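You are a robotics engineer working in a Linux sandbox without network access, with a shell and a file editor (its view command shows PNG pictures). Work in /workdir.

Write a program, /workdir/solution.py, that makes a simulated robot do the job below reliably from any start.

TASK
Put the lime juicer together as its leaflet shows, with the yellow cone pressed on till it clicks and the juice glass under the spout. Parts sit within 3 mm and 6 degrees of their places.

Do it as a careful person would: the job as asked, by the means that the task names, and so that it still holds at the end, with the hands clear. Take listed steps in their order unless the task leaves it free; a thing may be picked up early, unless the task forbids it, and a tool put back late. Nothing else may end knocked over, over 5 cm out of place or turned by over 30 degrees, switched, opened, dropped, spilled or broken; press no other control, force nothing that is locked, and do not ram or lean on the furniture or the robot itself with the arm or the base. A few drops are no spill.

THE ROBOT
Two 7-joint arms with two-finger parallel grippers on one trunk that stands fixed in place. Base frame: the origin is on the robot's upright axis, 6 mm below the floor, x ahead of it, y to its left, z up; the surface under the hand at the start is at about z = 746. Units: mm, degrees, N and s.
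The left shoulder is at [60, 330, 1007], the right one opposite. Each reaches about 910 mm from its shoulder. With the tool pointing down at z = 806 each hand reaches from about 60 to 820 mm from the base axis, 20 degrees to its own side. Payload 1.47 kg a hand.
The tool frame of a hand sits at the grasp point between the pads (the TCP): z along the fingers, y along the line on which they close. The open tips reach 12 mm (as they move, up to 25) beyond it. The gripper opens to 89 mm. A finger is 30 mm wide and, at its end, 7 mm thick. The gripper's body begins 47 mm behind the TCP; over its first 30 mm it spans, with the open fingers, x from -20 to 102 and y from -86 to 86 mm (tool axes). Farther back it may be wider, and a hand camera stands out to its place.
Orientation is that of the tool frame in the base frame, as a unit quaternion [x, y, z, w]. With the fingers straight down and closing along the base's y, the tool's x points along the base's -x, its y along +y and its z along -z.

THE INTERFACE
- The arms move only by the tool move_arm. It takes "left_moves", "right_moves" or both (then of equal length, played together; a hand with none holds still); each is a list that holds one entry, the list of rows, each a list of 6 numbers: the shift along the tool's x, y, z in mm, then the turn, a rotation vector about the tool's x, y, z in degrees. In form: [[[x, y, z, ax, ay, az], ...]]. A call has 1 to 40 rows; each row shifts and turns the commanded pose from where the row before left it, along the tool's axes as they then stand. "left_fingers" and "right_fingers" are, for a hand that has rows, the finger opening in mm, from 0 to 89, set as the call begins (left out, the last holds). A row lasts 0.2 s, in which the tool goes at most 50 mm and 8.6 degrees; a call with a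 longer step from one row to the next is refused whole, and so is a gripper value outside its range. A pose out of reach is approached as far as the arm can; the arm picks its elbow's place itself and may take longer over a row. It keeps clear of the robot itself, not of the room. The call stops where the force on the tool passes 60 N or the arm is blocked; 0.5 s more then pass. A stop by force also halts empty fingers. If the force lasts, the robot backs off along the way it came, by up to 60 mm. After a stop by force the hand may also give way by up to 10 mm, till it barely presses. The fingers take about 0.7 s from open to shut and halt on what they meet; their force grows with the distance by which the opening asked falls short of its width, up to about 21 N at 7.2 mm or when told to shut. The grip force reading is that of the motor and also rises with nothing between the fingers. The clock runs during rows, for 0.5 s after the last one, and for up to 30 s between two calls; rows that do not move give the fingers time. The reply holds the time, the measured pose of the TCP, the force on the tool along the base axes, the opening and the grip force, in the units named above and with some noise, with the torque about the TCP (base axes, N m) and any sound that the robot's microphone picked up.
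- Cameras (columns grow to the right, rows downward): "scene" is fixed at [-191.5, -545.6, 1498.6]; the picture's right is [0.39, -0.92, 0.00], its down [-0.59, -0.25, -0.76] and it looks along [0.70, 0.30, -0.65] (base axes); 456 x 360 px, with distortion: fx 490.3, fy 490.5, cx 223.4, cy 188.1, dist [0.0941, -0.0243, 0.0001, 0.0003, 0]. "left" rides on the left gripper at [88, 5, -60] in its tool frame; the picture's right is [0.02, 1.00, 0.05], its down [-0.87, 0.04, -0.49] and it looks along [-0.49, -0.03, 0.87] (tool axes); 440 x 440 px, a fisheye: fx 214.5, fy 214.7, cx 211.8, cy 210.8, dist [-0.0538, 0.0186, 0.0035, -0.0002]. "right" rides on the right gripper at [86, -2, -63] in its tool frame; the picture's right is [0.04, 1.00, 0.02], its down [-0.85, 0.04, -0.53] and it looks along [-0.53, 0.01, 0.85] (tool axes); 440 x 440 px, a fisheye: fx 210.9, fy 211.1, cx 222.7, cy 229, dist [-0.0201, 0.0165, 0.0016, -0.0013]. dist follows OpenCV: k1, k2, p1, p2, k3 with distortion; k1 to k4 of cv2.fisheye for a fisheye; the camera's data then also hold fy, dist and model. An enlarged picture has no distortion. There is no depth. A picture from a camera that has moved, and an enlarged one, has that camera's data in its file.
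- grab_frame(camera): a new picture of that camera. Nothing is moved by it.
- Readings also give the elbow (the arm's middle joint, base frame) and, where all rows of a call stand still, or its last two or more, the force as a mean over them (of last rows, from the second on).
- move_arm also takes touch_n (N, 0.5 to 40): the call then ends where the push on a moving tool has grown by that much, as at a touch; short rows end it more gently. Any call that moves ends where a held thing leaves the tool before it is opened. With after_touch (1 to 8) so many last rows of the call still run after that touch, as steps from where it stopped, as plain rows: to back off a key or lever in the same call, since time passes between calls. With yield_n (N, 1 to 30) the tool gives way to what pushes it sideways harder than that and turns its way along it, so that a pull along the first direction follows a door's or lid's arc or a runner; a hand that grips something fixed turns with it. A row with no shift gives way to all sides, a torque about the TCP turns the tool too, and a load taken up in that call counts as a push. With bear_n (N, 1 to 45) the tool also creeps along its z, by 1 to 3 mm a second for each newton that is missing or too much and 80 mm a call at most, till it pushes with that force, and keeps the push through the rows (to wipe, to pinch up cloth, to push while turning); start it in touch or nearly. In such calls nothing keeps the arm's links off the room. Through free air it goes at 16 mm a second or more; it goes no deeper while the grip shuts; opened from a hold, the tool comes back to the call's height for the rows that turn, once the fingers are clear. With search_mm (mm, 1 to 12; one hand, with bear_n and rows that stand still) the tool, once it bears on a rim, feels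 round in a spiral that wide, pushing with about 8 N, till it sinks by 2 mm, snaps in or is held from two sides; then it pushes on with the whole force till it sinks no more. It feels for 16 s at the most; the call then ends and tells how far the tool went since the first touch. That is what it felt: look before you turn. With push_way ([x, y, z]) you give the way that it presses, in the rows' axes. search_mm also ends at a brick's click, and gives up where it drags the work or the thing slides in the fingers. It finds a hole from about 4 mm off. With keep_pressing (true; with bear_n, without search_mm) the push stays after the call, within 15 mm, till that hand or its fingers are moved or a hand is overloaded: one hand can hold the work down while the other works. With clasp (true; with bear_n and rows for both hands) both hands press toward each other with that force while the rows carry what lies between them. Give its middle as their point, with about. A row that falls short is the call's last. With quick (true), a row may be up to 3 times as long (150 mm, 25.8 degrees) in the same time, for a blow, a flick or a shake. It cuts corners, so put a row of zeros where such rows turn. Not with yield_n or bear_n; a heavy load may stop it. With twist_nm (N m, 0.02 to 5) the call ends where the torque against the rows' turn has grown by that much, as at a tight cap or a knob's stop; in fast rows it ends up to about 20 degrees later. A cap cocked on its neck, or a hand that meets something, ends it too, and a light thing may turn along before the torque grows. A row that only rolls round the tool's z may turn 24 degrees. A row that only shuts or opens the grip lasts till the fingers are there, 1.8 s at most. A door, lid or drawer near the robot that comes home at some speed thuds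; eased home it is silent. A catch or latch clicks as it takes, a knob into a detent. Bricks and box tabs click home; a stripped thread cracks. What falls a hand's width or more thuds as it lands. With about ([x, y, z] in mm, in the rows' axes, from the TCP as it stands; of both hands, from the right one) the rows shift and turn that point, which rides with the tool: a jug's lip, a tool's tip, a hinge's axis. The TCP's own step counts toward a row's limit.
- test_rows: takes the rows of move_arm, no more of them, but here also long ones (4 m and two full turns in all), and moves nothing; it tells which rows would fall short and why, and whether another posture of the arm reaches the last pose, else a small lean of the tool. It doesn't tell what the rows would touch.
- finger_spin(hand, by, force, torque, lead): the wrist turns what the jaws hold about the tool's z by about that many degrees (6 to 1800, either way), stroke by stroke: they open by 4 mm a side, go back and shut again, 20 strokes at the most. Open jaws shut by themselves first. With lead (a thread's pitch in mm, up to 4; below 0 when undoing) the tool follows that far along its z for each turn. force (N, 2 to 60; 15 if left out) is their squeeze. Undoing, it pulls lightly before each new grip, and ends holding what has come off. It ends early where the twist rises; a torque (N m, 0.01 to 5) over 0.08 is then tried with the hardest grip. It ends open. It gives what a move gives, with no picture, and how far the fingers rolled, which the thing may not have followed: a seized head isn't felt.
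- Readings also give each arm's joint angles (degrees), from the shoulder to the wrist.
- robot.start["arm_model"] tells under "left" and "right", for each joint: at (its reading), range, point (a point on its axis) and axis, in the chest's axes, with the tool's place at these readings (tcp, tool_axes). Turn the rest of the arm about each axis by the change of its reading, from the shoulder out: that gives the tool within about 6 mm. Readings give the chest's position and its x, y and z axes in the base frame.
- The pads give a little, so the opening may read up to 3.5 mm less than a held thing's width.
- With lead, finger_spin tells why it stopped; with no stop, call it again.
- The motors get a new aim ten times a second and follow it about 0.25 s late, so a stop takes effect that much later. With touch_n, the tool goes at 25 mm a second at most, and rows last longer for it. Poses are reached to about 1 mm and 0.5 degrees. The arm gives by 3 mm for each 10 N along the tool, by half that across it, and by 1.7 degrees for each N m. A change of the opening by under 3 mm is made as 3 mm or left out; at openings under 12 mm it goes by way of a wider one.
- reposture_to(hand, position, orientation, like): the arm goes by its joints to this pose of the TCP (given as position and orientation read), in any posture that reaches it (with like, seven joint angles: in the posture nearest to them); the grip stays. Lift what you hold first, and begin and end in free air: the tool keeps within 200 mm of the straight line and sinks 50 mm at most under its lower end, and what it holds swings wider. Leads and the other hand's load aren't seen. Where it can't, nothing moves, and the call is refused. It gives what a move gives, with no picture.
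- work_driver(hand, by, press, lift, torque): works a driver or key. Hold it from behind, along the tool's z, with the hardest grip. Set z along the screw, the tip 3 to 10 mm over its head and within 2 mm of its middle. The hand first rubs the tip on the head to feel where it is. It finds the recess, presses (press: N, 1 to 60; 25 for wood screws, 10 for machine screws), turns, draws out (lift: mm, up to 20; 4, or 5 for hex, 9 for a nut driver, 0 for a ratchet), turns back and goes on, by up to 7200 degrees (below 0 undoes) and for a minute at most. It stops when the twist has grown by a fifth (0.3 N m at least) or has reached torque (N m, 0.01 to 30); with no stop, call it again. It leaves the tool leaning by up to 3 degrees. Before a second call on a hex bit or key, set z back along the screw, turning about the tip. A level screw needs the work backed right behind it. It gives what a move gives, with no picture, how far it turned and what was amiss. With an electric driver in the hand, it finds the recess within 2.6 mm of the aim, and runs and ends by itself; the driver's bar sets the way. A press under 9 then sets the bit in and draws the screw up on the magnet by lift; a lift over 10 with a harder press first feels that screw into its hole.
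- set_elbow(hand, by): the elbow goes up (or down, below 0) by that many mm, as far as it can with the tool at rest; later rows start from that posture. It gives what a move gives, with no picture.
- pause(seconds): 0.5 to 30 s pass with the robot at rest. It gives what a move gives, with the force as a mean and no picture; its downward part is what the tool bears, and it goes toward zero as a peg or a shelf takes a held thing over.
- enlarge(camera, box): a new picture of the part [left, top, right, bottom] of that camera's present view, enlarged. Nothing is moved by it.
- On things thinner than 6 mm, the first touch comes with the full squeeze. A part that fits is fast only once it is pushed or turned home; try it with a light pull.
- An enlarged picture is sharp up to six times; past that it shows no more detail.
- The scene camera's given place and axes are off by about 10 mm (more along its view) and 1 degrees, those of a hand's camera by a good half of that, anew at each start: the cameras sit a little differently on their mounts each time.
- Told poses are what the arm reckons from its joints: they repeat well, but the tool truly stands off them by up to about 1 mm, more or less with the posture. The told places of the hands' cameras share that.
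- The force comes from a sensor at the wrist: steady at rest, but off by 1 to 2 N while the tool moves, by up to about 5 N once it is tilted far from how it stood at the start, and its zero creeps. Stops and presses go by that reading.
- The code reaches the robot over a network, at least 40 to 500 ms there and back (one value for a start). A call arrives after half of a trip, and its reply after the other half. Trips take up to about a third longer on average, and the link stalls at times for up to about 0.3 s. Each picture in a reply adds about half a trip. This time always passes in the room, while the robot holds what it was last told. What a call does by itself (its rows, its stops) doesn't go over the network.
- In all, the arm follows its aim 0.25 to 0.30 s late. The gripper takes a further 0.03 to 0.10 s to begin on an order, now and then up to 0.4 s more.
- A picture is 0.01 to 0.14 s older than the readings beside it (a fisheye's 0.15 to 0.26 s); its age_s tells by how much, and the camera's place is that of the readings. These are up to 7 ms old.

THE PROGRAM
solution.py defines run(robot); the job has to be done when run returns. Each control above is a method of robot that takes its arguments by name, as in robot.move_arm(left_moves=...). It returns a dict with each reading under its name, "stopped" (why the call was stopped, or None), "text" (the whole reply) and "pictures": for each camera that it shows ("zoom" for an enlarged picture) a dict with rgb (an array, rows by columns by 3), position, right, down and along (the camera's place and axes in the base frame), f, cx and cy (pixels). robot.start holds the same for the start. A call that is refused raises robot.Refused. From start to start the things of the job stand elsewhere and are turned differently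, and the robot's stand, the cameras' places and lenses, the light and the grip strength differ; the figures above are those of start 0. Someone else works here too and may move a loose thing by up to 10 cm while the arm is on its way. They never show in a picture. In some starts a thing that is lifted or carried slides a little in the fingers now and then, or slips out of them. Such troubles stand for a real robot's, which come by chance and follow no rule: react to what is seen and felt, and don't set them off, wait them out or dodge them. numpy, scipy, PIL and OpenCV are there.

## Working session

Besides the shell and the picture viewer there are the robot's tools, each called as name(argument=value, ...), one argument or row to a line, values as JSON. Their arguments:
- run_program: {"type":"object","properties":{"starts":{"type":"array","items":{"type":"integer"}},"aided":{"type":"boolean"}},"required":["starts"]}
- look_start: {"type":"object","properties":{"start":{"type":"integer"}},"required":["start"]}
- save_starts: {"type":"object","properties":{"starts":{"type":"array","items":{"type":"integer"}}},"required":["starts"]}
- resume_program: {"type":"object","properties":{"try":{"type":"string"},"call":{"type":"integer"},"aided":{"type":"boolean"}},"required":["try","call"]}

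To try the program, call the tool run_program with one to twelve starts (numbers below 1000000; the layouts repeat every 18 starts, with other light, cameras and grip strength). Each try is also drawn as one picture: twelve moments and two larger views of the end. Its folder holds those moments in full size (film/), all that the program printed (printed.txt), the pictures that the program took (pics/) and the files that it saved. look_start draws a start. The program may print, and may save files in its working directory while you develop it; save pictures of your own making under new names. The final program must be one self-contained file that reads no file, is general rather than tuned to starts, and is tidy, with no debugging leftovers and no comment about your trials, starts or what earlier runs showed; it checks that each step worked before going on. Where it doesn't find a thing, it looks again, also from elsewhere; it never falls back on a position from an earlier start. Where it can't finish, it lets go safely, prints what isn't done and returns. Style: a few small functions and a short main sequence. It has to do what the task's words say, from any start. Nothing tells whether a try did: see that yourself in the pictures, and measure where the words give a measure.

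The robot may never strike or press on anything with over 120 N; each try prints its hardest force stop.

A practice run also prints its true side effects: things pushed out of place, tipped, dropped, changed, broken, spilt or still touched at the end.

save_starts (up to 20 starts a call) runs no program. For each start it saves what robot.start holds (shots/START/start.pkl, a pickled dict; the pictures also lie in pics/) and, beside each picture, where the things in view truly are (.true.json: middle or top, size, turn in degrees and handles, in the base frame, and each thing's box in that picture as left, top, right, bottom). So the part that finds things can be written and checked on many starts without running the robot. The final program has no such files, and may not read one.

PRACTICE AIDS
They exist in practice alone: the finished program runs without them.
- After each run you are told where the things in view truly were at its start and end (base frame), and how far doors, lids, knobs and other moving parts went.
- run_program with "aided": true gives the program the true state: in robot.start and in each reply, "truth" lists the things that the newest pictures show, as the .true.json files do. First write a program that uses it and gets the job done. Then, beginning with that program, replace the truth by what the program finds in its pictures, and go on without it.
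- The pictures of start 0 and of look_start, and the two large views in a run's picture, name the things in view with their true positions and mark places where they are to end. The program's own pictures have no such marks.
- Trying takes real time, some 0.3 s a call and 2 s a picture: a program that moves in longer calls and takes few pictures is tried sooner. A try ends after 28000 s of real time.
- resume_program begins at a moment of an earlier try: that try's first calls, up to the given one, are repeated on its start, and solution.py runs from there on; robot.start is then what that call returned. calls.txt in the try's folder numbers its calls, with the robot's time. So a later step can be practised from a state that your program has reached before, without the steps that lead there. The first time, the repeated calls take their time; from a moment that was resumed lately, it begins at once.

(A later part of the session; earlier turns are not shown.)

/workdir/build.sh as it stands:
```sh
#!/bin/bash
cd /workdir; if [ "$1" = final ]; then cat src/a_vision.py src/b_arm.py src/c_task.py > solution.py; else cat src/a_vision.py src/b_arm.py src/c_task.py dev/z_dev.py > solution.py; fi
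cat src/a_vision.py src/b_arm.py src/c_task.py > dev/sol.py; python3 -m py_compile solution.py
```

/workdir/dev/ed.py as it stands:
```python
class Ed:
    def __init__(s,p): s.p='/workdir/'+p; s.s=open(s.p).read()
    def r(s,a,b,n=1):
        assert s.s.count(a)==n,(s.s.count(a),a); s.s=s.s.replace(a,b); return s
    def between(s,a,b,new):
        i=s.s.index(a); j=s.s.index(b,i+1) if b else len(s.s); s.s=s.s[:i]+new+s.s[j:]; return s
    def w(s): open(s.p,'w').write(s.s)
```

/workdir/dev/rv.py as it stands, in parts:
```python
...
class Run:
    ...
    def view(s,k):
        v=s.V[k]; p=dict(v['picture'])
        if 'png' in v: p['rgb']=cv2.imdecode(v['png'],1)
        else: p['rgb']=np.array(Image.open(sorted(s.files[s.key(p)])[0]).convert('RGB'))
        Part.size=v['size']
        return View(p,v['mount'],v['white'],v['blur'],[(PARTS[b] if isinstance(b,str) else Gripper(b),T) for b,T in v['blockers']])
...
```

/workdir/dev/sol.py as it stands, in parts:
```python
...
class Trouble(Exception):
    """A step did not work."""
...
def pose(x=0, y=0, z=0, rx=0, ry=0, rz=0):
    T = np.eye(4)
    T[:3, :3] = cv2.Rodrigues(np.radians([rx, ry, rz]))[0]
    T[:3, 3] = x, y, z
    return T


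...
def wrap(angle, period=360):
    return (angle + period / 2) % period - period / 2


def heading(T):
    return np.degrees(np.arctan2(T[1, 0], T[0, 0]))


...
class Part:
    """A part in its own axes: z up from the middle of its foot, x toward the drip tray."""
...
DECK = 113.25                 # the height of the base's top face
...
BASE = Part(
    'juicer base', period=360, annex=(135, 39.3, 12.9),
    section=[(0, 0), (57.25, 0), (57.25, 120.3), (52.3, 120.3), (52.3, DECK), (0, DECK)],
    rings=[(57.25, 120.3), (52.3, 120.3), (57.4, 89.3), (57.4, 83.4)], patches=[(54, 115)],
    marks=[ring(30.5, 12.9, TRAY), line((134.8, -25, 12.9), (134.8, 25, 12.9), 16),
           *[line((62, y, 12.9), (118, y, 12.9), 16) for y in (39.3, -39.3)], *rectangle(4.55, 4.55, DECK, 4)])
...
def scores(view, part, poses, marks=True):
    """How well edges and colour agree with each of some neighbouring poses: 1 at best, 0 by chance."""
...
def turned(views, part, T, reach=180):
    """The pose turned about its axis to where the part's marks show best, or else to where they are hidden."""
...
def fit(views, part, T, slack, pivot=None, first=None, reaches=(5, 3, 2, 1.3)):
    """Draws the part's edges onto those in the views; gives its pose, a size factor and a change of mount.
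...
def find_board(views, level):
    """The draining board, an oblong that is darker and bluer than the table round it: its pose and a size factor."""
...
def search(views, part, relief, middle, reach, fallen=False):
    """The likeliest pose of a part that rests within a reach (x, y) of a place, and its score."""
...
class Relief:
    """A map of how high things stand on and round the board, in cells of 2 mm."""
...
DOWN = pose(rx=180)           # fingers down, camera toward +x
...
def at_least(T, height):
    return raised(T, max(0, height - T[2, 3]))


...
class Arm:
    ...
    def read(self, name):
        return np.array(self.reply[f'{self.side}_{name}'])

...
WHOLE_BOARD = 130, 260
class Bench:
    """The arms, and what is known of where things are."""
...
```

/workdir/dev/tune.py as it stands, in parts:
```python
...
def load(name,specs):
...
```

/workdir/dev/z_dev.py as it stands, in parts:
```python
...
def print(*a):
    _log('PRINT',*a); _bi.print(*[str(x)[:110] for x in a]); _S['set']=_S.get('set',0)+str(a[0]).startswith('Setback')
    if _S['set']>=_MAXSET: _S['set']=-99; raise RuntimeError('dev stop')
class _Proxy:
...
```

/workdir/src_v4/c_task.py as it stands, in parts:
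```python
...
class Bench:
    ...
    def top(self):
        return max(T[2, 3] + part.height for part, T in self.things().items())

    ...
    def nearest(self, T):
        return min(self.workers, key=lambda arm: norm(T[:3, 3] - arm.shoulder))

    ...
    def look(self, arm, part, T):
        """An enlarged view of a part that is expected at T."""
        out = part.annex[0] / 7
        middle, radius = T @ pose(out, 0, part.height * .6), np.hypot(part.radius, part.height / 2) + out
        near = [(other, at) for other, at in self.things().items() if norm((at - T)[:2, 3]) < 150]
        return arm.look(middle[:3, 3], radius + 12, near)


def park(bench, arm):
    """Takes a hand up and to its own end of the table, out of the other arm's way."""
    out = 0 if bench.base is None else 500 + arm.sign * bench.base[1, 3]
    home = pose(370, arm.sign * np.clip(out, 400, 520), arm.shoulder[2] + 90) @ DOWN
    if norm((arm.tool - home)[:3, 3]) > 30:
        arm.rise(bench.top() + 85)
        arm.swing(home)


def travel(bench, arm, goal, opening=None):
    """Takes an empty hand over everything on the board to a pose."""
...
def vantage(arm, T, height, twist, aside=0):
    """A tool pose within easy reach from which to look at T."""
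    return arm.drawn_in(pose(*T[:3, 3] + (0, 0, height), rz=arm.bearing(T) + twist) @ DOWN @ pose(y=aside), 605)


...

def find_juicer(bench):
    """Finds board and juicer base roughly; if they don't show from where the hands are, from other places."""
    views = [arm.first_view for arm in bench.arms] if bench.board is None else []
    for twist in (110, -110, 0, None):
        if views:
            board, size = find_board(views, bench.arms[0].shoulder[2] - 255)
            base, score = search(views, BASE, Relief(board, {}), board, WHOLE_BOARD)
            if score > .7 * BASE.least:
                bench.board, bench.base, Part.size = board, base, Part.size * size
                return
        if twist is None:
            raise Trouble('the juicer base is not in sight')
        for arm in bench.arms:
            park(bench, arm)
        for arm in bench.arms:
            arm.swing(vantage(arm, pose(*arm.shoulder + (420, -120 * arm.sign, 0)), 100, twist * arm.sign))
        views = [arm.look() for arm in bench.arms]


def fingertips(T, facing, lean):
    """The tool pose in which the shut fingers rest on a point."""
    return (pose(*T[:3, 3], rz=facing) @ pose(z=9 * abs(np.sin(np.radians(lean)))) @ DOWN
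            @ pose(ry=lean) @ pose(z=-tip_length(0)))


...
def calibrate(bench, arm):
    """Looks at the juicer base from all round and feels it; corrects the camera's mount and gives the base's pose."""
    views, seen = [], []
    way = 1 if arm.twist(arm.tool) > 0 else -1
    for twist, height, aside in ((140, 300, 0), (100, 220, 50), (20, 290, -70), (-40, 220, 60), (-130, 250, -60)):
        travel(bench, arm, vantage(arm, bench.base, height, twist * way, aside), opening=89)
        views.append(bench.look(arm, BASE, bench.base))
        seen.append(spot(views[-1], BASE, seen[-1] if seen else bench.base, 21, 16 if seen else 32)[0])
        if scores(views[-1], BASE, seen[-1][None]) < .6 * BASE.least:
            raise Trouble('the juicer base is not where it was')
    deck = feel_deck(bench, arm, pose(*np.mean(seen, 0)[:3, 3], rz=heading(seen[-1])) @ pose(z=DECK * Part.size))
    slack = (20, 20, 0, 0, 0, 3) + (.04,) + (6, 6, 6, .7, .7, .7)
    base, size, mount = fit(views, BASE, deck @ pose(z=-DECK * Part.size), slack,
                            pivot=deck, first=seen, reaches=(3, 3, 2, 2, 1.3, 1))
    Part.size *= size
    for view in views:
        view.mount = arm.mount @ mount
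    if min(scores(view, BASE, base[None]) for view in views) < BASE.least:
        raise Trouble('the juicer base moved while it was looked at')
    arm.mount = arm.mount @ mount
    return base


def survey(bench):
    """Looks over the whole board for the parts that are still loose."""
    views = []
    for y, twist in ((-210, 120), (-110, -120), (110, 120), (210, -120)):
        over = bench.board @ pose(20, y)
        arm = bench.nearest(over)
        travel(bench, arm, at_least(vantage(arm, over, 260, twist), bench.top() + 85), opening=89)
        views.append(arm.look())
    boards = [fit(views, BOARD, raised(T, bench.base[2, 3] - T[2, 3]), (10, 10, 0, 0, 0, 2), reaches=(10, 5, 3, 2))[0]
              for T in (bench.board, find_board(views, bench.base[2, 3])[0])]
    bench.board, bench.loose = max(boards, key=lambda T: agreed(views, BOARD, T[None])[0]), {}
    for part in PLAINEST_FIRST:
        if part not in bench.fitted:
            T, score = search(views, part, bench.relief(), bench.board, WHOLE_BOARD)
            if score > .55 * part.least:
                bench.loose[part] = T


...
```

View /tmp/o.png

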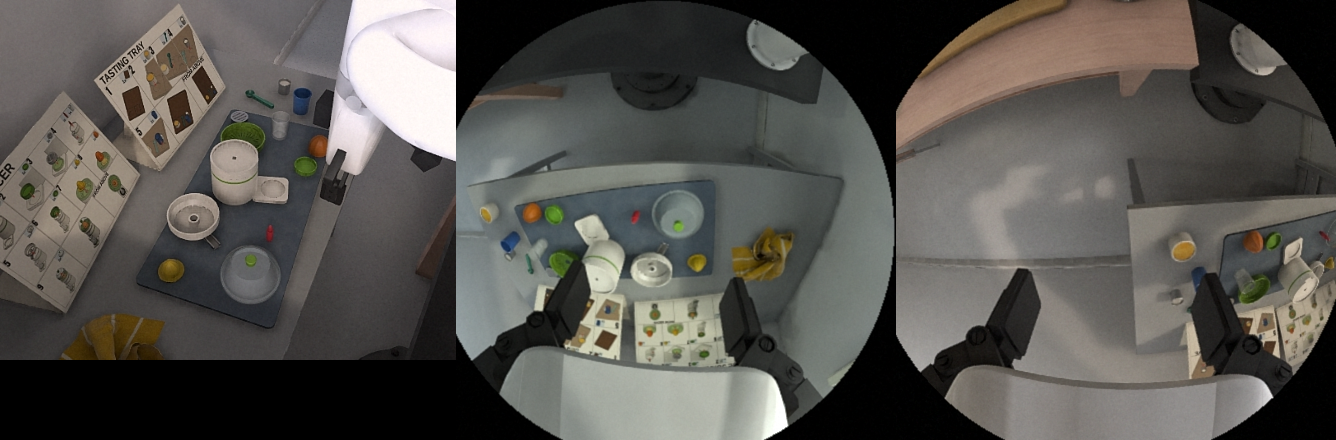

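```bash
cd /workdir/dev && export OMP_NUM_THREADS=1 && cat > t_first2.py <<'E'
from rv import *
import types
np.set_printoptions(precision=0,suppress=True,linewidth=220)
for s in map(int,sys.argv[1:]):
    Part.size=1.
    b=Bench(types.SimpleNamespace(start=pickle.load(open(f'../shots/{s}/start.pkl','rb'))))
    tr={}
    for f in glob.glob(f'../shots/{s}/pics/*.true.json'):
        j=json.load(open(f)); tr.update({t['name']:t for t in (j if isinstance(j,list) else j['things'])})
    views=[a.first_view for a in b.arms]
    B,size=find_board(views,b.arms[0].shoulder[2]-255)
    t=tr['juicer base']; ax=np.array(t['centre'])-pose(rz=t['yaw']-90)[:3,0]*38.5-(0,0,59)
    o=[]
    for vs in (views,views[:1],views[1:]):
        T,score=search(vs,BASE,Relief(B,{}),B,WHOLE_BOARD)
        o+= [f'{score:.2f}',f'{norm(T[:3,3]-ax):.0f}',f"{wrap(heading(T)-t['yaw']+90):.0f}"]
    print(s,*o,flush=True)
E
S=$(ls ../shots | sort -n); A=$(echo "$S" | awk 'NR%2==0'); B=$(echo "$S" | awk 'NR%2==1')
(python3 t_first2.py $A > /tmp/f1.txt &  python3 t_first2.py $B > /tmp/f2.txt; wait)
python3 - <<'E'
import numpy as np
d=np.vstack([np.loadtxt('/tmp/f1.txt'),np.loadtxt('/tmp/f2.txt')]); np.set_printoptions(precision=2,suppress=True,linewidth=200)
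print(len(d)); print(d[np.argsort(d[:,1])][:12])
print('joint wrong',d[(d[:,2]>20)|(abs(d[:,3])>12)])
best=np.where((d[:,4]>d[:,7])[:,None],d[:,4:7],d[:,7:10])
print('best single: min score',np.sort(best[:,0])[:8],'max err',np.sort(best[:,1])[-8:],'yaw',np.sort(abs(best[:,2]))[-8:])
print('joint err',np.sort(d[:,2])[-8:],np.sort(abs(d[:,3]))[-8:])
E
```

```text
Still running in the background as job /tmp/bash_jobs.1000/d54400f885c7 (pid 10414).
```

```bash
cat /tmp/bash_jobs.1000/d54400f885c7/stdout /tmp/bash_jobs.1000/d54400f885c7/stderr; cat /workdir/dev/z_dev.py
```

```text
99
[[ 404.      0.32   18.     82.      0.37   18.      1.      0.44   73.     -6.  ]
 [  41.      0.39   17.      2.      0.75   17.      0.      0.62   17.      0.  ]
 [  87.      0.41   16.     -2.      0.72   21.     -0.      0.59   14.     -0.  ]
 [  59.      0.42    9.      1.      0.66   10.      1.      0.53   25.      2.  ]
 [  69.      0.43    8.      4.      0.72    8.      1.      0.52   17.      1.  ]
 [   8.      0.43    6.     -0.      0.45    3.     -2.      0.46    9.     -0.  ]
 [  23.      0.43    9.      2.      0.66    8.      2.      0.58   20.     -1.  ]
 [  17.      0.44   26.      4.      0.52   22.      3.      0.41   35.    157.  ]
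 [  19.      0.46   10.      0.      0.72    8.      0.      0.36  110.   -103.  ]
 [  26.      0.47    7.     -2.      0.46   16.     -0.      0.67    6.     -0.  ]
 [  24.      0.48   14.      1.      0.52   15.     -0.      0.48   12.      1.  ]
 [  91.      0.5    14.      0.      0.55   11.     -1.      0.48   16.      0.  ]]
joint wrong [[ 17.     0.44  26.     4.     0.52  22.     3.     0.41  35.   157.  ]
 [ 51.     0.68  22.    -2.     0.82  16.    -2.     0.77  21.    -1.  ]
 [404.     0.32  18.    82.     0.37  18.     1.     0.44  73.    -6.  ]]
best single: min score [0.44 0.46 0.52 0.52 0.55 0.57 0.58 0.6 ] max err [18. 19. 21. 22. 22. 23. 26. 73.] yaw [  2.   2.   2.   2.   3.   4.   6. 171.]
joint err [17. 17. 17. 18. 18. 20. 22. 26.] [ 3.  3.  4.  4.  4.  4.  4. 82.]


# ======== DEV WRAPPER (logging only)
import pickle as _pk, time as _time, traceback as _tb, builtins as _bi
_LEAF=False; _LOG=open('log.txt','w'); _TR={}; _VIEWS=[]; _S={'n':0,'t':0,'elb':9999}
_TN={'yellow cone':'small cone','orange cone':'large cone'}
np.set_printoptions(precision=1,suppress=True,linewidth=200)
def _log(*a): _bi.print(f"[{_S['n']} {_S['t']:.0f}s]",*a,file=_LOG,flush=True)
_MAXSET=5; _DROP=0; _SHIFT=0; _ONLY=''
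def print(*a):
    _log('PRINT',*a); _bi.print(*[str(x)[:110] for x in a]); _S['set']=_S.get('set',0)+str(a[0]).startswith('Setback')
    if _S['set']>=_MAXSET: _S['set']=-99; raise RuntimeError('dev stop')
class _Proxy:
    def __init__(s,r): s._r=r; s.start=r.start; s.Refused=r.Refused; s._t(r.start)
    def _t(s,r):
        for t in r.get('truth') or []:
            o=_TR.get(t['name']); _TR[t['name']]=t
            if o and t['name']!=_S.get('part') and norm(np.subtract(o['centre'],t['centre']))>4: _log('TRUTH MOVED',t['name'],o['centre'],t['centre'],'yaw',o.get('yaw'),t.get('yaw'),'tilt',t.get('tilt'))
    def __getattr__(s,k):
        def f(**kw):
            sd='left' if 'left_moves' in kw else 'right'; fake=False
            if k=='move_arm' and _S.get('drop') is not None:
                rows=kw[sd+'_moves'][0]; j=_S['drop']; _S['drop']-=len(rows)
                if j<len(rows):
                    _S['drop']=None; _S['set']=0; fake=True
                    if j: s._r.move_arm(**{**kw,sd+'_moves':[rows[:j]]}); _S['n']+=1
                    s._r.move_arm(**{sd+'_moves':[[[x/3 for x in rows[j]],STILL]],sd+'_fingers':_S['w']+7}); _S['n']+=1
                    kw={sd+'_moves':[[STILL]*2],sd+'_fingers':0}
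            r=getattr(s._r,k)(**kw); _S['n']+=1
            if fake: r['stopped']='injected drop'; _log('EVENT DROP',_S['part'],r[sd+'_position'],'o',r[sd+'_opening'])
            _S['t']=r.get('time_s',_S['t']); s._t(r)
            if k in('move_arm','reposture_to','set_elbow'):
                sd=kw.get('hand') or ('left' if 'left_moves' in kw else 'right'); g=lambda n:r[f'{sd}_{n}']
                ex=[l[:170] for l in r['text'].split('\n') if not l.startswith(('left_','right_','chest','time_s','stops so far','head pan')) and 'joints allow' not in l]
                ex=['touch' if 'changed by as much' in l else l for l in ex]
                _S['elb']=min(_S['elb'],g('elbow')[2])
                _log('   mv',sd[0],len(kw[sd+'_moves'][0]) if k=='move_arm' else k[:3],g('position'),'F',g('contact_force'),'o',g('opening'),'j',[int(x) for x in g('joint angles')],'e',[int(x) for x in g('elbow')])
                if ex and ex!=['touch']: _log('EVENT',ex)
            return r
        return f
def _true(part):
    t=_TR.get(_TN.get(part.name,part.name))
    if not t: return None
    return np.array(t['centre'])-pose(rz=t['yaw']-90)[:3,0]*part.size*{'juicer base':38.9,'juice bowl':15.5}.get(t['name'],0),t['yaw']-90,t['tilt']
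def _err(part,T):
    g=_true(part); c=(T@pose(z=part.height/2))[:3,3]
    return f"{T[:3,3]} h{heading(T):.1f} t{tilt(T):.1f}"+(f" ERR {c-g[0]} yaw {wrap(heading(T)-g[1],part.period) if part.period else 0:.1f} truetilt {g[2]}" if g else '')
def _wrapf(name,after=None,before=None):
    f=globals()[name]
    def g(*a,**k):
        try:
            if before: before(*a,**k)
        except Exception as e: _log('devError',name,repr(e))
        r=f(*a,**k)
        try:
            if after: after(r,*a,**k)
        except Exception as e: _log('devError',name,repr(e))
        return r
    globals()[name]=g
_vi=View.__init__
def _vinit(s,picture,mount,white,blur=1,blockers=()):
    _vi(s,picture,mount,white,blur,blockers); s.k=len(_VIEWS)
    _VIEWS.append(dict(n=_S['n'],png=cv2.imencode('.png',picture['rgb'])[1],hand=_S.pop('hand',None),picture={k:v for k,v in picture.items() if k!='rgb'},mount=mount,white=white,blur=blur,size=Part.size,blockers=[(getattr(b,'name',None) or float(b.opening),T) for b,T in blockers],truth=dict(_TR),uses=[]))
View.__init__=_vinit
def _a_scores(r,view,part,poses,*a,**k):
    if len(poses)==1: _S['score']=r[0]; _VIEWS[view.k]['uses'].append((part.name,poses[0],r[0]))
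_wrapf('scores',_a_scores)
_wrapf('spot',lambda r,view,part,*a,**k:_log(' spot',part.name,f'v{view.k} score {r[1]:.2f}',_err(part,r[0])))
_wrapf('search',lambda r,views,part,*a,**k:_log(' search',part.name,'fallen' if k else '',f'v{views[0].k}.. {r[1]:.2f} cpu {_time.process_time()-_S["c"]:.0f}',_err(part,r[0])),lambda *a,**k:_S.update(c=_time.process_time()))
_wrapf('calibrate',lambda r,bench,arm:_log('CAL',arm.side,np.round(six(arm.mount),1).tolist(),f'size {Part.size:.4f} min {min(v["uses"][-1][2] for v in _VIEWS[-5:]):.2f}',_err(BASE,r)))
def _a_in(r,bench,arm,part,held):
    c=six(pose(z=-12)@r@inv(held)@pose(z=12))
    _log(' in_hand' if norm(c[[0,2,4]])<1.5 else 'SLID',part.name,f"v{len(_VIEWS)-1} slid/firm/used {[round(float(u[2]),2) for u in _VIEWS[-1]['uses'][-3:]]}",'change',c,_err(part,arm.tool@r))
_wrapf('in_hand',_a_in,lambda bench,arm,part,held:_S.update(hand=(arm.tool,held)))
def _dump(bench): return dict(base=bench.base,board=bench.board,loose={p.name:T for p,T in bench.loose.items()},fitted={p.name:T for p,T in bench.fitted.items()},workers=[a.side for a in bench.workers])
def _b_plan(bench,part,T): _S.update(part=_TN.get(part.name,part.name)); _VIEWS[-1].setdefault('plans',[]).append((part.name,T,_dump(bench)))
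_wrapf('plan',lambda r,bench,part,T:_log('PLAN' if r.to_seat else 'PLAN RELAY',part.name,r.arm.side,f'cost {r.cost:.1f}',*[f'| psi {r.arm.twist(t):.0f} lean {180-tilt(t):.0f} str {r.arm.stretch(t):.0f}' for t in r[2:4]],'crowd',crowding(bench.relief(part),np.array([r.take,raised(r.put,part.drop+1)]),part.width+16)),_b_plan)
_wrapf('hunt',lambda r,bench,views,part,*a:_log('HUNT',part.name,f'v{views[0].k} {r[1]:.2f}',_err(part,r[0])),lambda bench,views,part,*a:_VIEWS[views[0].k].update(hunt=(part.name,a,_dump(bench))))
_wrapf('lower',lambda r,bench,arm,part,held,seat:_log(' lowered',part.name,'tries',len(_VIEWS)-_S['v0'],(arm.tool@held-seat)[:3,3]),lambda *a:_S.update(v0=len(_VIEWS)))
_sd=Bench.seated
def _seated(bench,part,T,*a,**k):
    r=_sd(bench,part,T,*a,**k)
    if norm((T-bench.seat(part))[:3,3])<30: _log(' seated' if r else 'UNSEATED',part.name,six(inv(bench.seat(part))@T)[:3],f't{tilt(T):.1f}')
    return r
Bench.seated=_seated
_wrapf('standing_near',lambda r,bench,views,part,T,reach:reach or _log('INSPECT',part.name,f'v{views[0].k} {r[1]:.2f}',_err(part,r[0])))
def _a_pick(r,bench,arm,part,T,take):
    if part.name not in _S['picked'] and _S['rng'].random()<_DROP and (not _ONLY or set(part.name.split())&set(_ONLY.split())): _S.update(drop=int(_S['rng'].integers(8,22)),w=part.width)
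    _S['picked'].add(part.name)
_wrapf('pick',_a_pick)
_wrapf('let_go',None,lambda *a:_S.update(drop=None))
def _b_fit(bench,part):
    if part in bench.loose and part.name not in _S['shifted'] and _S['rng'].random()<_SHIFT:
        d=_S['rng'].uniform(-60,60,2); bench.loose[part]=pose(*d)@bench.loose[part]; _S['set']=0; _log('EVENT SHIFT',part.name,d)
    _S['shifted'].add(part.name)
_wrapf('fit_part',None,_b_fit)
_TS=[1.0,.983,.972,.987,1.012,.956,1.01,1.008,1.002,.989,.946,.95]
_RESEAT=0; _GRIDOFF=0
if _GRIDOFF:
    _lw=lower
    def lower(bench,arm,part,held,seat):
        if part is GRID and not _S.get('go'):
            _S['go']=1; a=float(_S['rng'].choice([-1,1])*_S['rng'].uniform(12,24)); _log('EVENT GRIDOFF',a); seat=seat@pose(rz=a)
        return _lw(bench,arm,part,held,seat)
_wrapf('turn_grid',lambda r,*a:_log('EVENT TURNED',_err(GRID,r)))
_wrapf('cheapest',lambda r,o,part:part is CUP and _log(' cheapest',f'{r.cost:.1f}'))
if _RESEAT:
    _s2=Bench.seated; _CNT=Counter()
    def _s3(bench,part,T,*a,**k):
        r=_s2(bench,part,T,*a,**k)
        if r and not k and part.play==2.3 and _CNT[part]<2: _CNT[part]+=1; return False
        return r
    Bench.seated=_s3
_run=run
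def run(robot):
    _S.update(picked=set(),shifted=set(),rng=np.random.default_rng(int(robot.start['pictures']['left']['rgb'].sum())))
    p=_Proxy(robot); t0=_time.process_time()
    if _LEAF:
        for sd,y in (('left',190),('right',-190)):
            a=Arm(p,sd); c=project(a.lens,apply(inv(a.first_view.told),np.array([[875.,y,887]]))[0])
            p.enlarge(camera=sd,box=[int(v) for v in np.clip([c-75,c+75],0,439).flat])
    try: _run(p)
    except Exception: print('CRASH'); _log(_tb.format_exc())
    if _TR:
        for c in ('scene','left','right'): p.grab_frame(camera=c)
        Part.size=sum(_TR['juicer base']['size']+_TR['dust cover']['size']+_TR['juice bowl']['size'])/1076.85
        b=_true(BASE); B=pose(*b[0]-(0,0,BASE.height/2),rz=b[1]); bad=[]; out=[]
        for part in ORDER:
            g=_true(part); e=g[0]-(B@pose(part.seat[0]*part.size,0,part.seat[1]*part.size+part.height/2))[:3,3]; y=wrap(g[1]-b[1],part.period) if part.period else 0
            out.append(f"{part.name.split()[-1]} {norm(e):.1f}"+(f"/{y:.0f}" if part.period else '')+(f"/t{g[2]}" if g[2] else ''))
            if norm(e)>3 or abs(y)>6 or g[2]>5: bad.append(part.name)
        _log('RESULT','OK' if not bad else f'BAD {len(bad)}',' '.join(out))
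    _log(f"END cpu {_time.process_time()-t0:.0f} views {len(_VIEWS)} low elbow {_S['elb']}")
    _pk.dump(_VIEWS,open('views.pkl','wb'))
```

```bash
cd /workdir && export OMP_NUM_THREADS=1 && python3 - <<'E'
import sys; sys.path[:0]=['/workdir','/workdir/dev']
from ed import Ed
s=open('src/c_task.py').read()
a=s.index('def find_juicer(bench):'); b=s.index('def fingertips(')
s=s[:a]+'''def look_over_board(bench):
    """Wide views from four places along the board."""
    views = []
    for y, twist in ((-210, 120), (-110, -120), (110, 120), (210, -120)):
        over = bench.board @ pose(20, y)
        arm = bench.nearest(over)
        travel(bench, arm, at_least(vantage(arm, over, 260, twist), bench.top() + 85), opening=89)
        views.append(arm.look())
    return views


def find_juicer(bench):
    """Finds board and juicer base roughly: at first from where the hands are, after that from over the board."""
    views = [arm.first_view for arm in bench.arms] if bench.board is None else look_over_board(bench)
    bench.board, size = find_board(views, bench.arms[0].shoulder[2] - 255)
    bench.base, score = search(views, BASE, Relief(bench.board, {}), bench.board, WHOLE_BOARD)
    Part.size *= size
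    if score < .7 * BASE.least:
        raise Trouble('the juicer base does not show clearly')


'''+s[b:]
open('src/c_task.py','w').write(s)
Ed('src/c_task.py').r('''    """Looks over the whole board for the parts that are still loose."""
    views = []
    for y, twist in ((-210, 120), (-110, -120), (110, 120), (210, -120)):
        over = bench.board @ pose(20, y)
        arm = bench.nearest(over)
        travel(bench, arm, at_least(vantage(arm, over, 260, twist), bench.top() + 85), opening=89)
        views.append(arm.look())
''','''    """Looks over the whole board for the parts that are still loose."""
    views = look_over_board(bench)
''').r("return min(self.workers, key=","return min(self.workers or self.arms, key=").r('''    out = 0 if bench.base is None else 500 + arm.sign * bench.base[1, 3]
    home = pose(370, arm.sign * np.clip(out, 400, 520), arm.shoulder[2] + 90) @ DOWN
''','''    out = np.clip(500 + arm.sign * bench.base[1, 3], 400, 520)
    home = pose(370, arm.sign * out, arm.shoulder[2] + 90) @ DOWN
''').r('''        raise Trouble('the juicer base moved while it was looked at')
    arm.mount = arm.mount @ mount
''','''        raise Trouble('the juicer base moved while it was looked at')
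    if abs(heading(inv(base) @ turned(views, BASE, base))) > 5:
        raise Trouble('the drip tray points another way than it seemed')
    arm.mount = arm.mount @ mount
''').w()
E
./build.sh; cd dev; python3 - <<'E'
from rv import *
import time
for r in ['36_8','36_349','36_273']+[os.path.basename(d).replace('start','') for d in sorted(glob.glob('../runs/035*'))+sorted(glob.glob('../runs/029*'))[:3]]:
    R=Run(r); ks=range(2,7)
    nxt=R.V[7:]
    base=R.V[6]['uses'][-1][1]
    views=[R.view(k) for k in ks]
    deck=base@pose(z=DECK)
    b,size,mount=fit(views,BASE,base,(1,1,0,0,0,3,.04,6,6,6,.7,.7,.7),pivot=deck,first=[R.V[k]['uses'][0][1] for k in ks],reaches=(3,3,2,2,1.3,1))
    Part.size*=size
    for v in views: v.mount=v.mount@mount
    t=time.time(); o=[round(heading(inv(b)@turned(views,BASE,b@pose(rz=a))),1) for a in (0,82,171)]
    print(r,o,round((time.time()-t)/3,1),'s', [round(min(float(scores(v,BASE,(b@pose(rz=a))[None])[0]) for v in views),2) for a in (0,82,171)])
E
```

```text
36_8 [np.float64(0.0), np.float64(-0.5), np.float64(-0.0)] 0.9 s [0.87, 0.67, 0.68]
36_349 [np.float64(-0.0), np.float64(-0.5), np.float64(-0.0)] 0.9 s [0.91, 0.71, 0.78]
36_273 [np.float64(0.0), np.float64(-0.5), np.float64(-0.0)] 0.9 s [0.88, 0.67, 0.71]
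035_273 [np.float64(-0.0), np.float64(-0.5), np.float64(-0.0)] 0.9 s [0.88, 0.67, 0.71]
035_349 [np.float64(-0.0), np.float64(-0.5), np.float64(-0.0)] 0.9 s [0.89, 0.67, 0.78]
035_8 [np.float64(0.0), np.float64(-0.5), np.float64(0.0)] 0.9 s [0.87, 0.66, 0.69]
029_24 [np.float64(0.0), np.float64(-0.5), np.float64(0.0)] 0.9 s [0.86, 0.62, 0.7]
029_30 [np.float64(-0.0), np.float64(-0.5), np.float64(-0.0)] 0.9 s [0.89, 0.71, 0.69]
029_32 [np.float64(-0.0), np.float64(-0.5), np.float64(-0.0)] 0.9 s [0.86, 0.65, 0.72]
```

```bash
cd /workdir && python3 - <<'E'
import sys; sys.path[:0]=['/workdir','/workdir/dev']
from ed import Ed
Ed('dev/z_dev.py').r("""    p=_Proxy(robot); t0=_time.process_time()
""","""    p=_Proxy(robot); t0=_time.process_time()
    import sys as _sy; _m=_sy.monitoring; _COV=set(); _m.use_tool_id(1,'cov')
    def _ln(code,n):
        if code.co_filename.endswith('solution.py'): _COV.add(n)
        return _m.DISABLE
    _m.register_callback(1,_m.events.LINE,_ln); _m.set_events(1,_m.events.LINE)
""").r("""    _pk.dump(_VIEWS,open('views.pkl','wb'))""","""    _pk.dump(_VIEWS,open('views.pkl','wb')); _pk.dump(_COV,open('cov.pkl','wb'))""").r("_MAXSET=5; _DROP=0; _SHIFT=0;","_MAXSET=7; _DROP=.2; _SHIFT=.1;").w()
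E
cat > dev/cov.py <<'E'
import sys,glob,pickle,ast
cov=set()
for r in sys.argv[1:]:
    for f in glob.glob(f'/workdir/runs/{r}_start*/cov.pkl'): cov|=pickle.load(open(f,'rb'))
s=open('/workdir/dev/sol.py').read(); L=s.split('\n')
for f in ast.walk(ast.parse(s)):
    if isinstance(f,ast.FunctionDef):
        for n in ast.walk(f):
            if isinstance(n,ast.stmt) and n is not f and not (isinstance(n,ast.Expr) and isinstance(n.value,ast.Constant)) and not cov&set(range(n.lineno,n.end_lineno+1)) and 'raise Trouble' not in L[n.lineno-1]:
                print(f.name,n.lineno,L[n.lineno-1].strip()[:110])
E
./build.sh
```

```text
(no output)
```

run_program(
  starts=[404,41,87,59,69,17],
  aided=true,
)

```text
start 404: the program ran to its end; ended at 896 s after 410 calls; force stops 0; side effects: none; picture: runs/039_start404/film.png
truly, at the start (base frame, mm): juicer base middle [620.0, -36.0, 798.0], turned -65.0 degrees; drip cup middle [534.0, -173.0, 747.0], turned -102.0 degrees; drip grid middle [778.0, -250.0, 746.0], turned 14.0 degrees; juice glass middle [649.0, -250.0, 773.0], turned -131.0 degrees; drive spindle middle [508.0, 69.0, 762.0], turned -178.0 degrees; juice bowl middle [666.0, 124.0, 759.0], turned -110.0 degrees; pulp sieve middle [718.0, -168.0, 754.0], turned -102.0 degrees; large cone middle [533.0, -253.0, 764.0], turned 157.0 degrees; dust cover middle [499.0, 172.0, 774.0], turned 151.0 degrees; small cone middle [651.0, 248.0, 758.0], turned 159.0 degrees; sugar jar middle [49.0, -611.0, 947.0], turned -64.0 degrees; lime middle [46.0, -772.0, 931.0], turned -54.0 degrees; wooden board middle [23.0, -835.0, 899.0], turned -82.0 degrees; pudding sample middle [546.0, -464.0, 751.0], turned -81.0 degrees
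truly, at the end (base frame, mm): juicer base middle [620.0, -36.0, 798.0], turned -65.0 degrees; drip cup middle [568.0, -60.0, 753.0], turned 46.0 degrees; drip grid middle [569.0, -60.0, 756.0], turned 115.0 degrees; juice glass middle [570.0, -60.0, 796.0], turned -87.0 degrees; juice bowl middle [640.0, -27.0, 869.0], turned -64.0 degrees; pulp sieve middle [654.0, -20.0, 888.0], turned -87.0 degrees; large cone middle [654.0, -20.0, 909.0], turned 161.0 degrees; dust cover middle [655.0, -20.0, 930.0], turned 125.0 degrees; small cone middle [654.0, -20.0, 901.0], turned 134.0 degrees; lid middle [49.0, -611.0, 999.0], turned -64.0 degrees; sugar jar middle [49.0, -611.0, 947.0], turned -64.0 degrees; pudding sample middle [546.0, -464.0, 751.0], turned -81.0 degrees; napkin middle [596.0, 470.0, 749.0], its own corners [[591.0, 539.0, 731.0], [509.0, 434.0, 734.0], [596.0, 343.0, 731.0], [673.0, 560.0, 732.0]], 29% lying open
Setback: the juicer base does not show clearly.
Setback: the juice bowl is not where it should be.
Setback: injected drop.
Setback: injected drop.
The juicer is together.

start 41: the program ran to its end; ended at 867 s after 378 calls; force stops 0; side effects: none; picture: runs/039_start41/film.png
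truly, at the start (base frame, mm): juicer base middle [535.0, 35.0, 802.0], turned -79.0 degrees; drip cup middle [427.0, -78.0, 749.0], turned 76.0 degrees; drip grid middle [686.0, -215.0, 748.0], turned -1.0 degrees; juice glass middle [555.0, -189.0, 776.0], turned 152.0 degrees; drive spindle middle [444.0, 159.0, 765.0], turned 96.0 degrees; juice bowl middle [617.0, 187.0, 761.0], turned 169.0 degrees; pulp sieve middle [651.0, -70.0, 756.0], turned 104.0 degrees; large cone middle [464.0, -160.0, 766.0], turned -27.0 degrees; dust cover middle [438.0, 271.0, 777.0], turned -143.0 degrees; small cone middle [610.0, 353.0, 761.0], turned 158.0 degrees; draining board middle [544.0, 59.0, 736.0], turned -84.0 degrees; pudding sample middle [453.0, -393.0, 752.0], turned -39.0 degrees
truly, at the end (base frame, mm): juicer base middle [535.0, 35.0, 802.0], turned -79.0 degrees; drip cup middle [479.0, 23.0, 755.0], turned 82.0 degrees; drip grid middle [478.0, 22.0, 758.0], turned 100.0 degrees; juice glass middle [479.0, 23.0, 800.0], turned -172.0 degrees; juice bowl middle [559.0, 40.0, 876.0], turned -81.0 degrees; pulp sieve middle [575.0, 42.0, 896.0], turned 119.0 degrees; large cone middle [575.0, 43.0, 917.0], turned -1.0 degrees; dust cover middle [574.0, 42.0, 939.0], turned -167.0 degrees; small cone middle [574.0, 42.0, 909.0], turned 131.0 degrees; napkin middle [461.0, 538.0, 751.0], its own corners [[450.0, 606.0, 732.0], [378.0, 494.0, 735.0], [474.0, 411.0, 732.0], [529.0, 635.0, 734.0]], 29% lying open; pudding sample middle [453.0, -393.0, 752.0], turned -39.0 degrees; water beaker middle [541.0, -373.0, 762.0], turned -81.0 degrees; lid middle [-33.0, -628.0, 1000.0], turned -109.0 degrees; cream pot middle [608.0, -307.0, 750.0], turned -96.0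 degrees
Setback: the drip grid is not where it should be.
Setback: injected drop.
Setback: stopped in row 5 (left hand): the held thing left the tool; the commanded pose is now the measured on
Setback: the orange cone is not where it should be.
The juicer is together.

start 87: the program ran to its end; ended at 954 s after 368 calls; force stops 0; side effects: none; picture: runs/039_start87/film.png
truly, at the start (base frame, mm): juicer base middle [527.0, -156.0, 800.0], turned -104.0 degrees; drip cup middle [413.0, -281.0, 750.0], turned 142.0 degrees; drip grid middle [600.0, -449.0, 750.0], turned -38.0 degrees; juice glass middle [496.0, -390.0, 776.0], turned -180.0 degrees; drive spindle middle [467.0, -55.0, 765.0], turned 81.0 degrees; juice bowl middle [600.0, -43.0, 762.0], turned 66.0 degrees; pulp sieve middle [595.0, -336.0, 757.0], turned 51.0 degrees; large cone middle [384.0, -354.0, 766.0], turned -87.0 degrees; dust cover middle [504.0, 70.0, 777.0], turned -50.0 degrees; small cone middle [659.0, 50.0, 761.0], turned 173.0 degrees; water beaker middle [366.0, -510.0, 763.0], turned -64.0 degrees; draining board middle [534.0, -170.0, 738.0], turned -99.0 degrees; cream pot middle [429.0, -557.0, 751.0], turned -103.0 degrees; pudding sample middle [305.0, -561.0, 753.0], turned -142.0 degrees; tasting spoon middle [543.0, -556.0, 740.0], turned -151.0 degrees; tasting tray leaflet middle [775.0, -428.0, 875.0], turned -103.0 degrees
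truly, at the end (base frame, mm): juicer base middle [527.0, -156.0, 800.0], turned -104.0 degrees; drip cup middle [475.0, -143.0, 756.0], turned 168.0 degrees; drip grid middle [476.0, -142.0, 759.0], turned 73.0 degrees; juice glass middle [476.0, -142.0, 798.0], turned -140.0 degrees; drive spindle middle [563.0, -164.0, 866.0], turned 76.0 degrees; juice bowl middle [550.0, -161.0, 869.0], turned -103.0 degrees; pulp sieve middle [641.0, -293.0, 757.0], turned 52.0 degrees; large cone middle [384.0, -354.0, 766.0], turned -87.0 degrees; dust cover middle [504.0, 70.0, 777.0], turned -50.0 degrees; small cone middle [659.0, 50.0, 761.0], turned 173.0 degrees; water beaker middle [366.0, -510.0, 763.0], turned -64.0 degrees; pudding sample middle [305.0, -561.0, 753.0], turned -142.0 degrees; cream pot middle [429.0, -557.0, 751.0], turned -103.0 degrees; tasting spoon middle [543.0, -556.0, 740.0], turned -151.0 degrees; napkin middle [635.0, 291.0, 753.0], its own corners [[653.0, 357.0, 734.0], [541.0, 285.0, 737.0], [593.0, 170.0, 734.0], [737.0, 350.0, 736.0]], 29% lying open
Setback: stopped in row 8 (right hand): the held thing left the tool; the commanded pose is now the measured o
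Setback: the drip grid is not where it should be.
Setback: injected drop.
Setback: the pulp sieve is not where it should be.
Setback: injected drop.
Setback: the pulp sieve is not where it should be.
Setback: no hand can take the pulp sieve as it lies.
Setback: no hand can take the pulp sieve as it lies.
Setback: no hand can take the pulp sieve as it lies.
Not done: the pulp sieve is not in its place; the yellow cone is not in its place; the orange cone is not in i

start 59: the program ran to its end; ended at 1002 s after 394 calls; force stops 0; side effects: ts beaker was pushed out of place; picture: runs/039_start59/film.png
truly, at the start (base frame, mm): juicer base middle [535.0, 35.0, 802.0], turned -79.0 degrees; drip cup middle [427.0, -78.0, 749.0], turned 76.0 degrees; drip grid middle [686.0, -215.0, 748.0], turned -1.0 degrees; juice glass middle [555.0, -189.0, 776.0], turned 152.0 degrees; drive spindle middle [444.0, 159.0, 765.0], turned 96.0 degrees; juice bowl middle [617.0, 187.0, 761.0], turned 169.0 degrees; pulp sieve middle [651.0, -70.0, 756.0], turned 104.0 degrees; large cone middle [464.0, -160.0, 766.0], turned -27.0 degrees; dust cover middle [438.0, 272.0, 777.0], turned -143.0 degrees; small cone middle [610.0, 353.0, 761.0], turned 158.0 degrees; draining board middle [544.0, 59.0, 736.0], turned -84.0 degrees; napkin middle [461.0, 539.0, 751.0], its own corners [[450.0, 606.0, 732.0], [378.0, 494.0, 735.0], [474.0, 412.0, 732.0], [529.0, 635.0, 734.0]], 29% lying open; pudding sample middle [453.0, -393.0, 752.0], turned -39.0 degrees; water beaker middle [541.0, -373.0, 762.0], turned -81.0 degrees
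truly, at the end (base frame, mm): juicer base middle [535.0, 35.0, 802.0], turned -79.0 degrees; drip cup middle [476.0, 22.0, 755.0], turned 71.0 degrees; drip grid middle [476.0, 21.0, 758.0], turned 102.0 degrees; juice glass middle [306.0, 42.0, 754.0], turned 106.0 degrees; juice bowl middle [617.0, 187.0, 761.0], turned 169.0 degrees; pulp sieve middle [651.0, -70.0, 756.0], turned 104.0 degrees; large cone middle [464.0, -160.0, 766.0], turned -27.0 degrees; dust cover middle [438.0, 272.0, 777.0], turned -143.0 degrees; small cone middle [610.0, 353.0, 761.0], turned 158.0 degrees; napkin middle [461.0, 539.0, 751.0], its own corners [[450.0, 606.0, 732.0], [378.0, 494.0, 735.0], [474.0, 412.0, 732.0], [529.0, 635.0, 734.0]], 29% lying open; pudding sample middle [453.0, -393.0, 752.0], turned -39.0 degrees; lid middle [-33.0, -628.0, 1000.0], turned -109.0 degrees; cream pot middle [608.0, -307.0, 750.0], turned -96.0 degrees
Setback: injected drop.
Setback: injected drop.
Setback: the juice glass did not meet its seat.
Setback: the juice glass did not meet its seat.
Setback: the juice glass did not meet its seat.
Setback: the juice glass did not meet its seat.
Setback: the juice glass did not meet its seat.
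Not done: the juice glass is not in its place; the juice bowl is not in its place; the pulp sieve is not in it

start 69: the program ran to its end; ended at 903 s after 343 calls; force stops 0; side effects: jc small was dropped, not set down; picture: runs/039_start69/film.png
truly, at the start (base frame, mm): juicer base middle [527.0, -156.0, 800.0], turned -104.0 degrees; drip cup middle [413.0, -281.0, 750.0], turned 142.0 degrees; drip grid middle [600.0, -449.0, 750.0], turned -38.0 degrees; juice glass middle [496.0, -390.0, 776.0], turned -180.0 degrees; drive spindle middle [467.0, -55.0, 765.0], turned 81.0 degrees; juice bowl middle [600.0, -43.0, 762.0], turned 66.0 degrees; pulp sieve middle [595.0, -336.0, 757.0], turned 51.0 degrees; large cone middle [384.0, -354.0, 766.0], turned -87.0 degrees; dust cover middle [504.0, 70.0, 777.0], turned -50.0 degrees; small cone middle [659.0, 50.0, 761.0], turned 173.0 degrees; water beaker middle [366.0, -510.0, 763.0], turned -64.0 degrees; draining board middle [534.0, -170.0, 738.0], turned -99.0 degrees; cream pot middle [429.0, -557.0, 751.0], turned -103.0 degrees; pudding sample middle [305.0, -561.0, 753.0], turned -142.0 degrees; tasting spoon middle [543.0, -556.0, 740.0], turned -151.0 degrees
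truly, at the end (base frame, mm): juicer base middle [527.0, -156.0, 800.0], turned -104.0 degrees; drip cup middle [475.0, -144.0, 756.0], turned 167.0 degrees; drip grid middle [475.0, -144.0, 759.0], turned 77.0 degrees; juice glass middle [476.0, -143.0, 798.0], turned -145.0 degrees; drive spindle middle [563.0, -164.0, 866.0], turned 76.0 degrees; juice bowl middle [549.0, -161.0, 869.0], turned -104.0 degrees; pulp sieve middle [564.0, -164.0, 888.0], turned 67.0 degrees; large cone middle [385.0, -353.0, 766.0], turned -87.0 degrees; dust cover middle [504.0, 70.0, 777.0], turned -50.0 degrees; small cone middle [547.0, -187.0, 893.0], turned -81.0 degrees; water beaker middle [366.0, -510.0, 763.0], turned -64.0 degrees; pudding sample middle [305.0, -561.0, 753.0], turned -142.0 degrees; cream pot middle [429.0, -557.0, 751.0], turned -103.0 degrees; tasting spoon middle [543.0, -556.0, 740.0], turned -151.0 degrees; napkin middle [635.0, 291.0, 753.0], its own corners [[653.0, 357.0, 734.0], [541.0, 285.0, 737.0], [593.0, 170.0, 734.0], [737.0, 350.0, 736.0]], 29% lying open
Setback: injected drop.
Setback: the fingers met something on their way to the yellow cone.
Setback: the fingers met something on their way to the yellow cone.
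Setback: the fingers met something on their way to the yellow cone.
Setback: the fingers met something on their way to the yellow cone.
Setback: the fingers met something on their way to the yellow cone.
Not done: the yellow cone is not in its place; the orange cone is not in its place; the dust cover is not in i

start 17: the program ran to its end; ended at 850 s after 362 calls; force stops 0; side effects: none; picture: runs/039_start17/film.png
truly, at the start (base frame, mm): juicer base middle [556.0, -106.0, 801.0], turned -98.0 degrees; drip cup middle [438.0, -184.0, 752.0], turned -162.0 degrees; drip grid middle [631.0, -358.0, 751.0], turned -80.0 degrees; juice glass middle [502.0, -356.0, 777.0], turned 67.0 degrees; drive spindle middle [503.0, 7.0, 766.0], turned 80.0 degrees; juice bowl middle [669.0, 3.0, 763.0], turned 89.0 degrees; pulp sieve middle [625.0, -241.0, 758.0], turned 144.0 degrees; large cone middle [440.0, -274.0, 768.0], turned 65.0 degrees; dust cover middle [537.0, 104.0, 778.0], turned -51.0 degrees; small cone middle [701.0, 110.0, 762.0], turned 147.0 degrees; water beaker middle [478.0, -457.0, 763.0], turned -65.0 degrees; pudding sample middle [394.0, -491.0, 754.0], turned -153.0 degrees; cream pot middle [495.0, -557.0, 752.0], turned -135.0 degrees; tasting spoon middle [620.0, -478.0, 740.0], turned -75.0 degrees; draining board middle [568.0, -109.0, 739.0], turned -100.0 degrees; tasting tray leaflet middle [839.0, -363.0, 878.0], turned -101.0 degrees
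truly, at the end (base frame, mm): juicer base middle [556.0, -106.0, 801.0], turned -98.0 degrees; drip cup middle [503.0, -98.0, 757.0], turned 179.0 degrees; drip grid middle [503.0, -98.0, 760.0], turned 83.0 degrees; juice glass middle [503.0, -99.0, 799.0], turned 116.0 degrees; juice bowl middle [579.0, -110.0, 871.0], turned -98.0 degrees; pulp sieve middle [593.0, -112.0, 890.0], turned 156.0 degrees; large cone middle [594.0, -112.0, 909.0], turned 106.0 degrees; dust cover middle [594.0, -112.0, 930.0], turned -69.0 degrees; small cone middle [593.0, -112.0, 901.0], turned 119.0 degrees; pudding sample middle [394.0, -491.0, 754.0], turned -153.0 degrees; water beaker middle [478.0, -457.0, 763.0], turned -65.0 degrees; cream pot middle [495.0, -557.0, 752.0], turned -135.0 degrees; tasting spoon middle [620.0, -478.0, 740.0], turned -75.0 degrees
Setback: the juice glass is not where it should be.
Setback: stopped in row 8 (right hand): the held thing left the tool; the commanded pose is now the measured o
Setback: injected drop.
The juicer is together.
```

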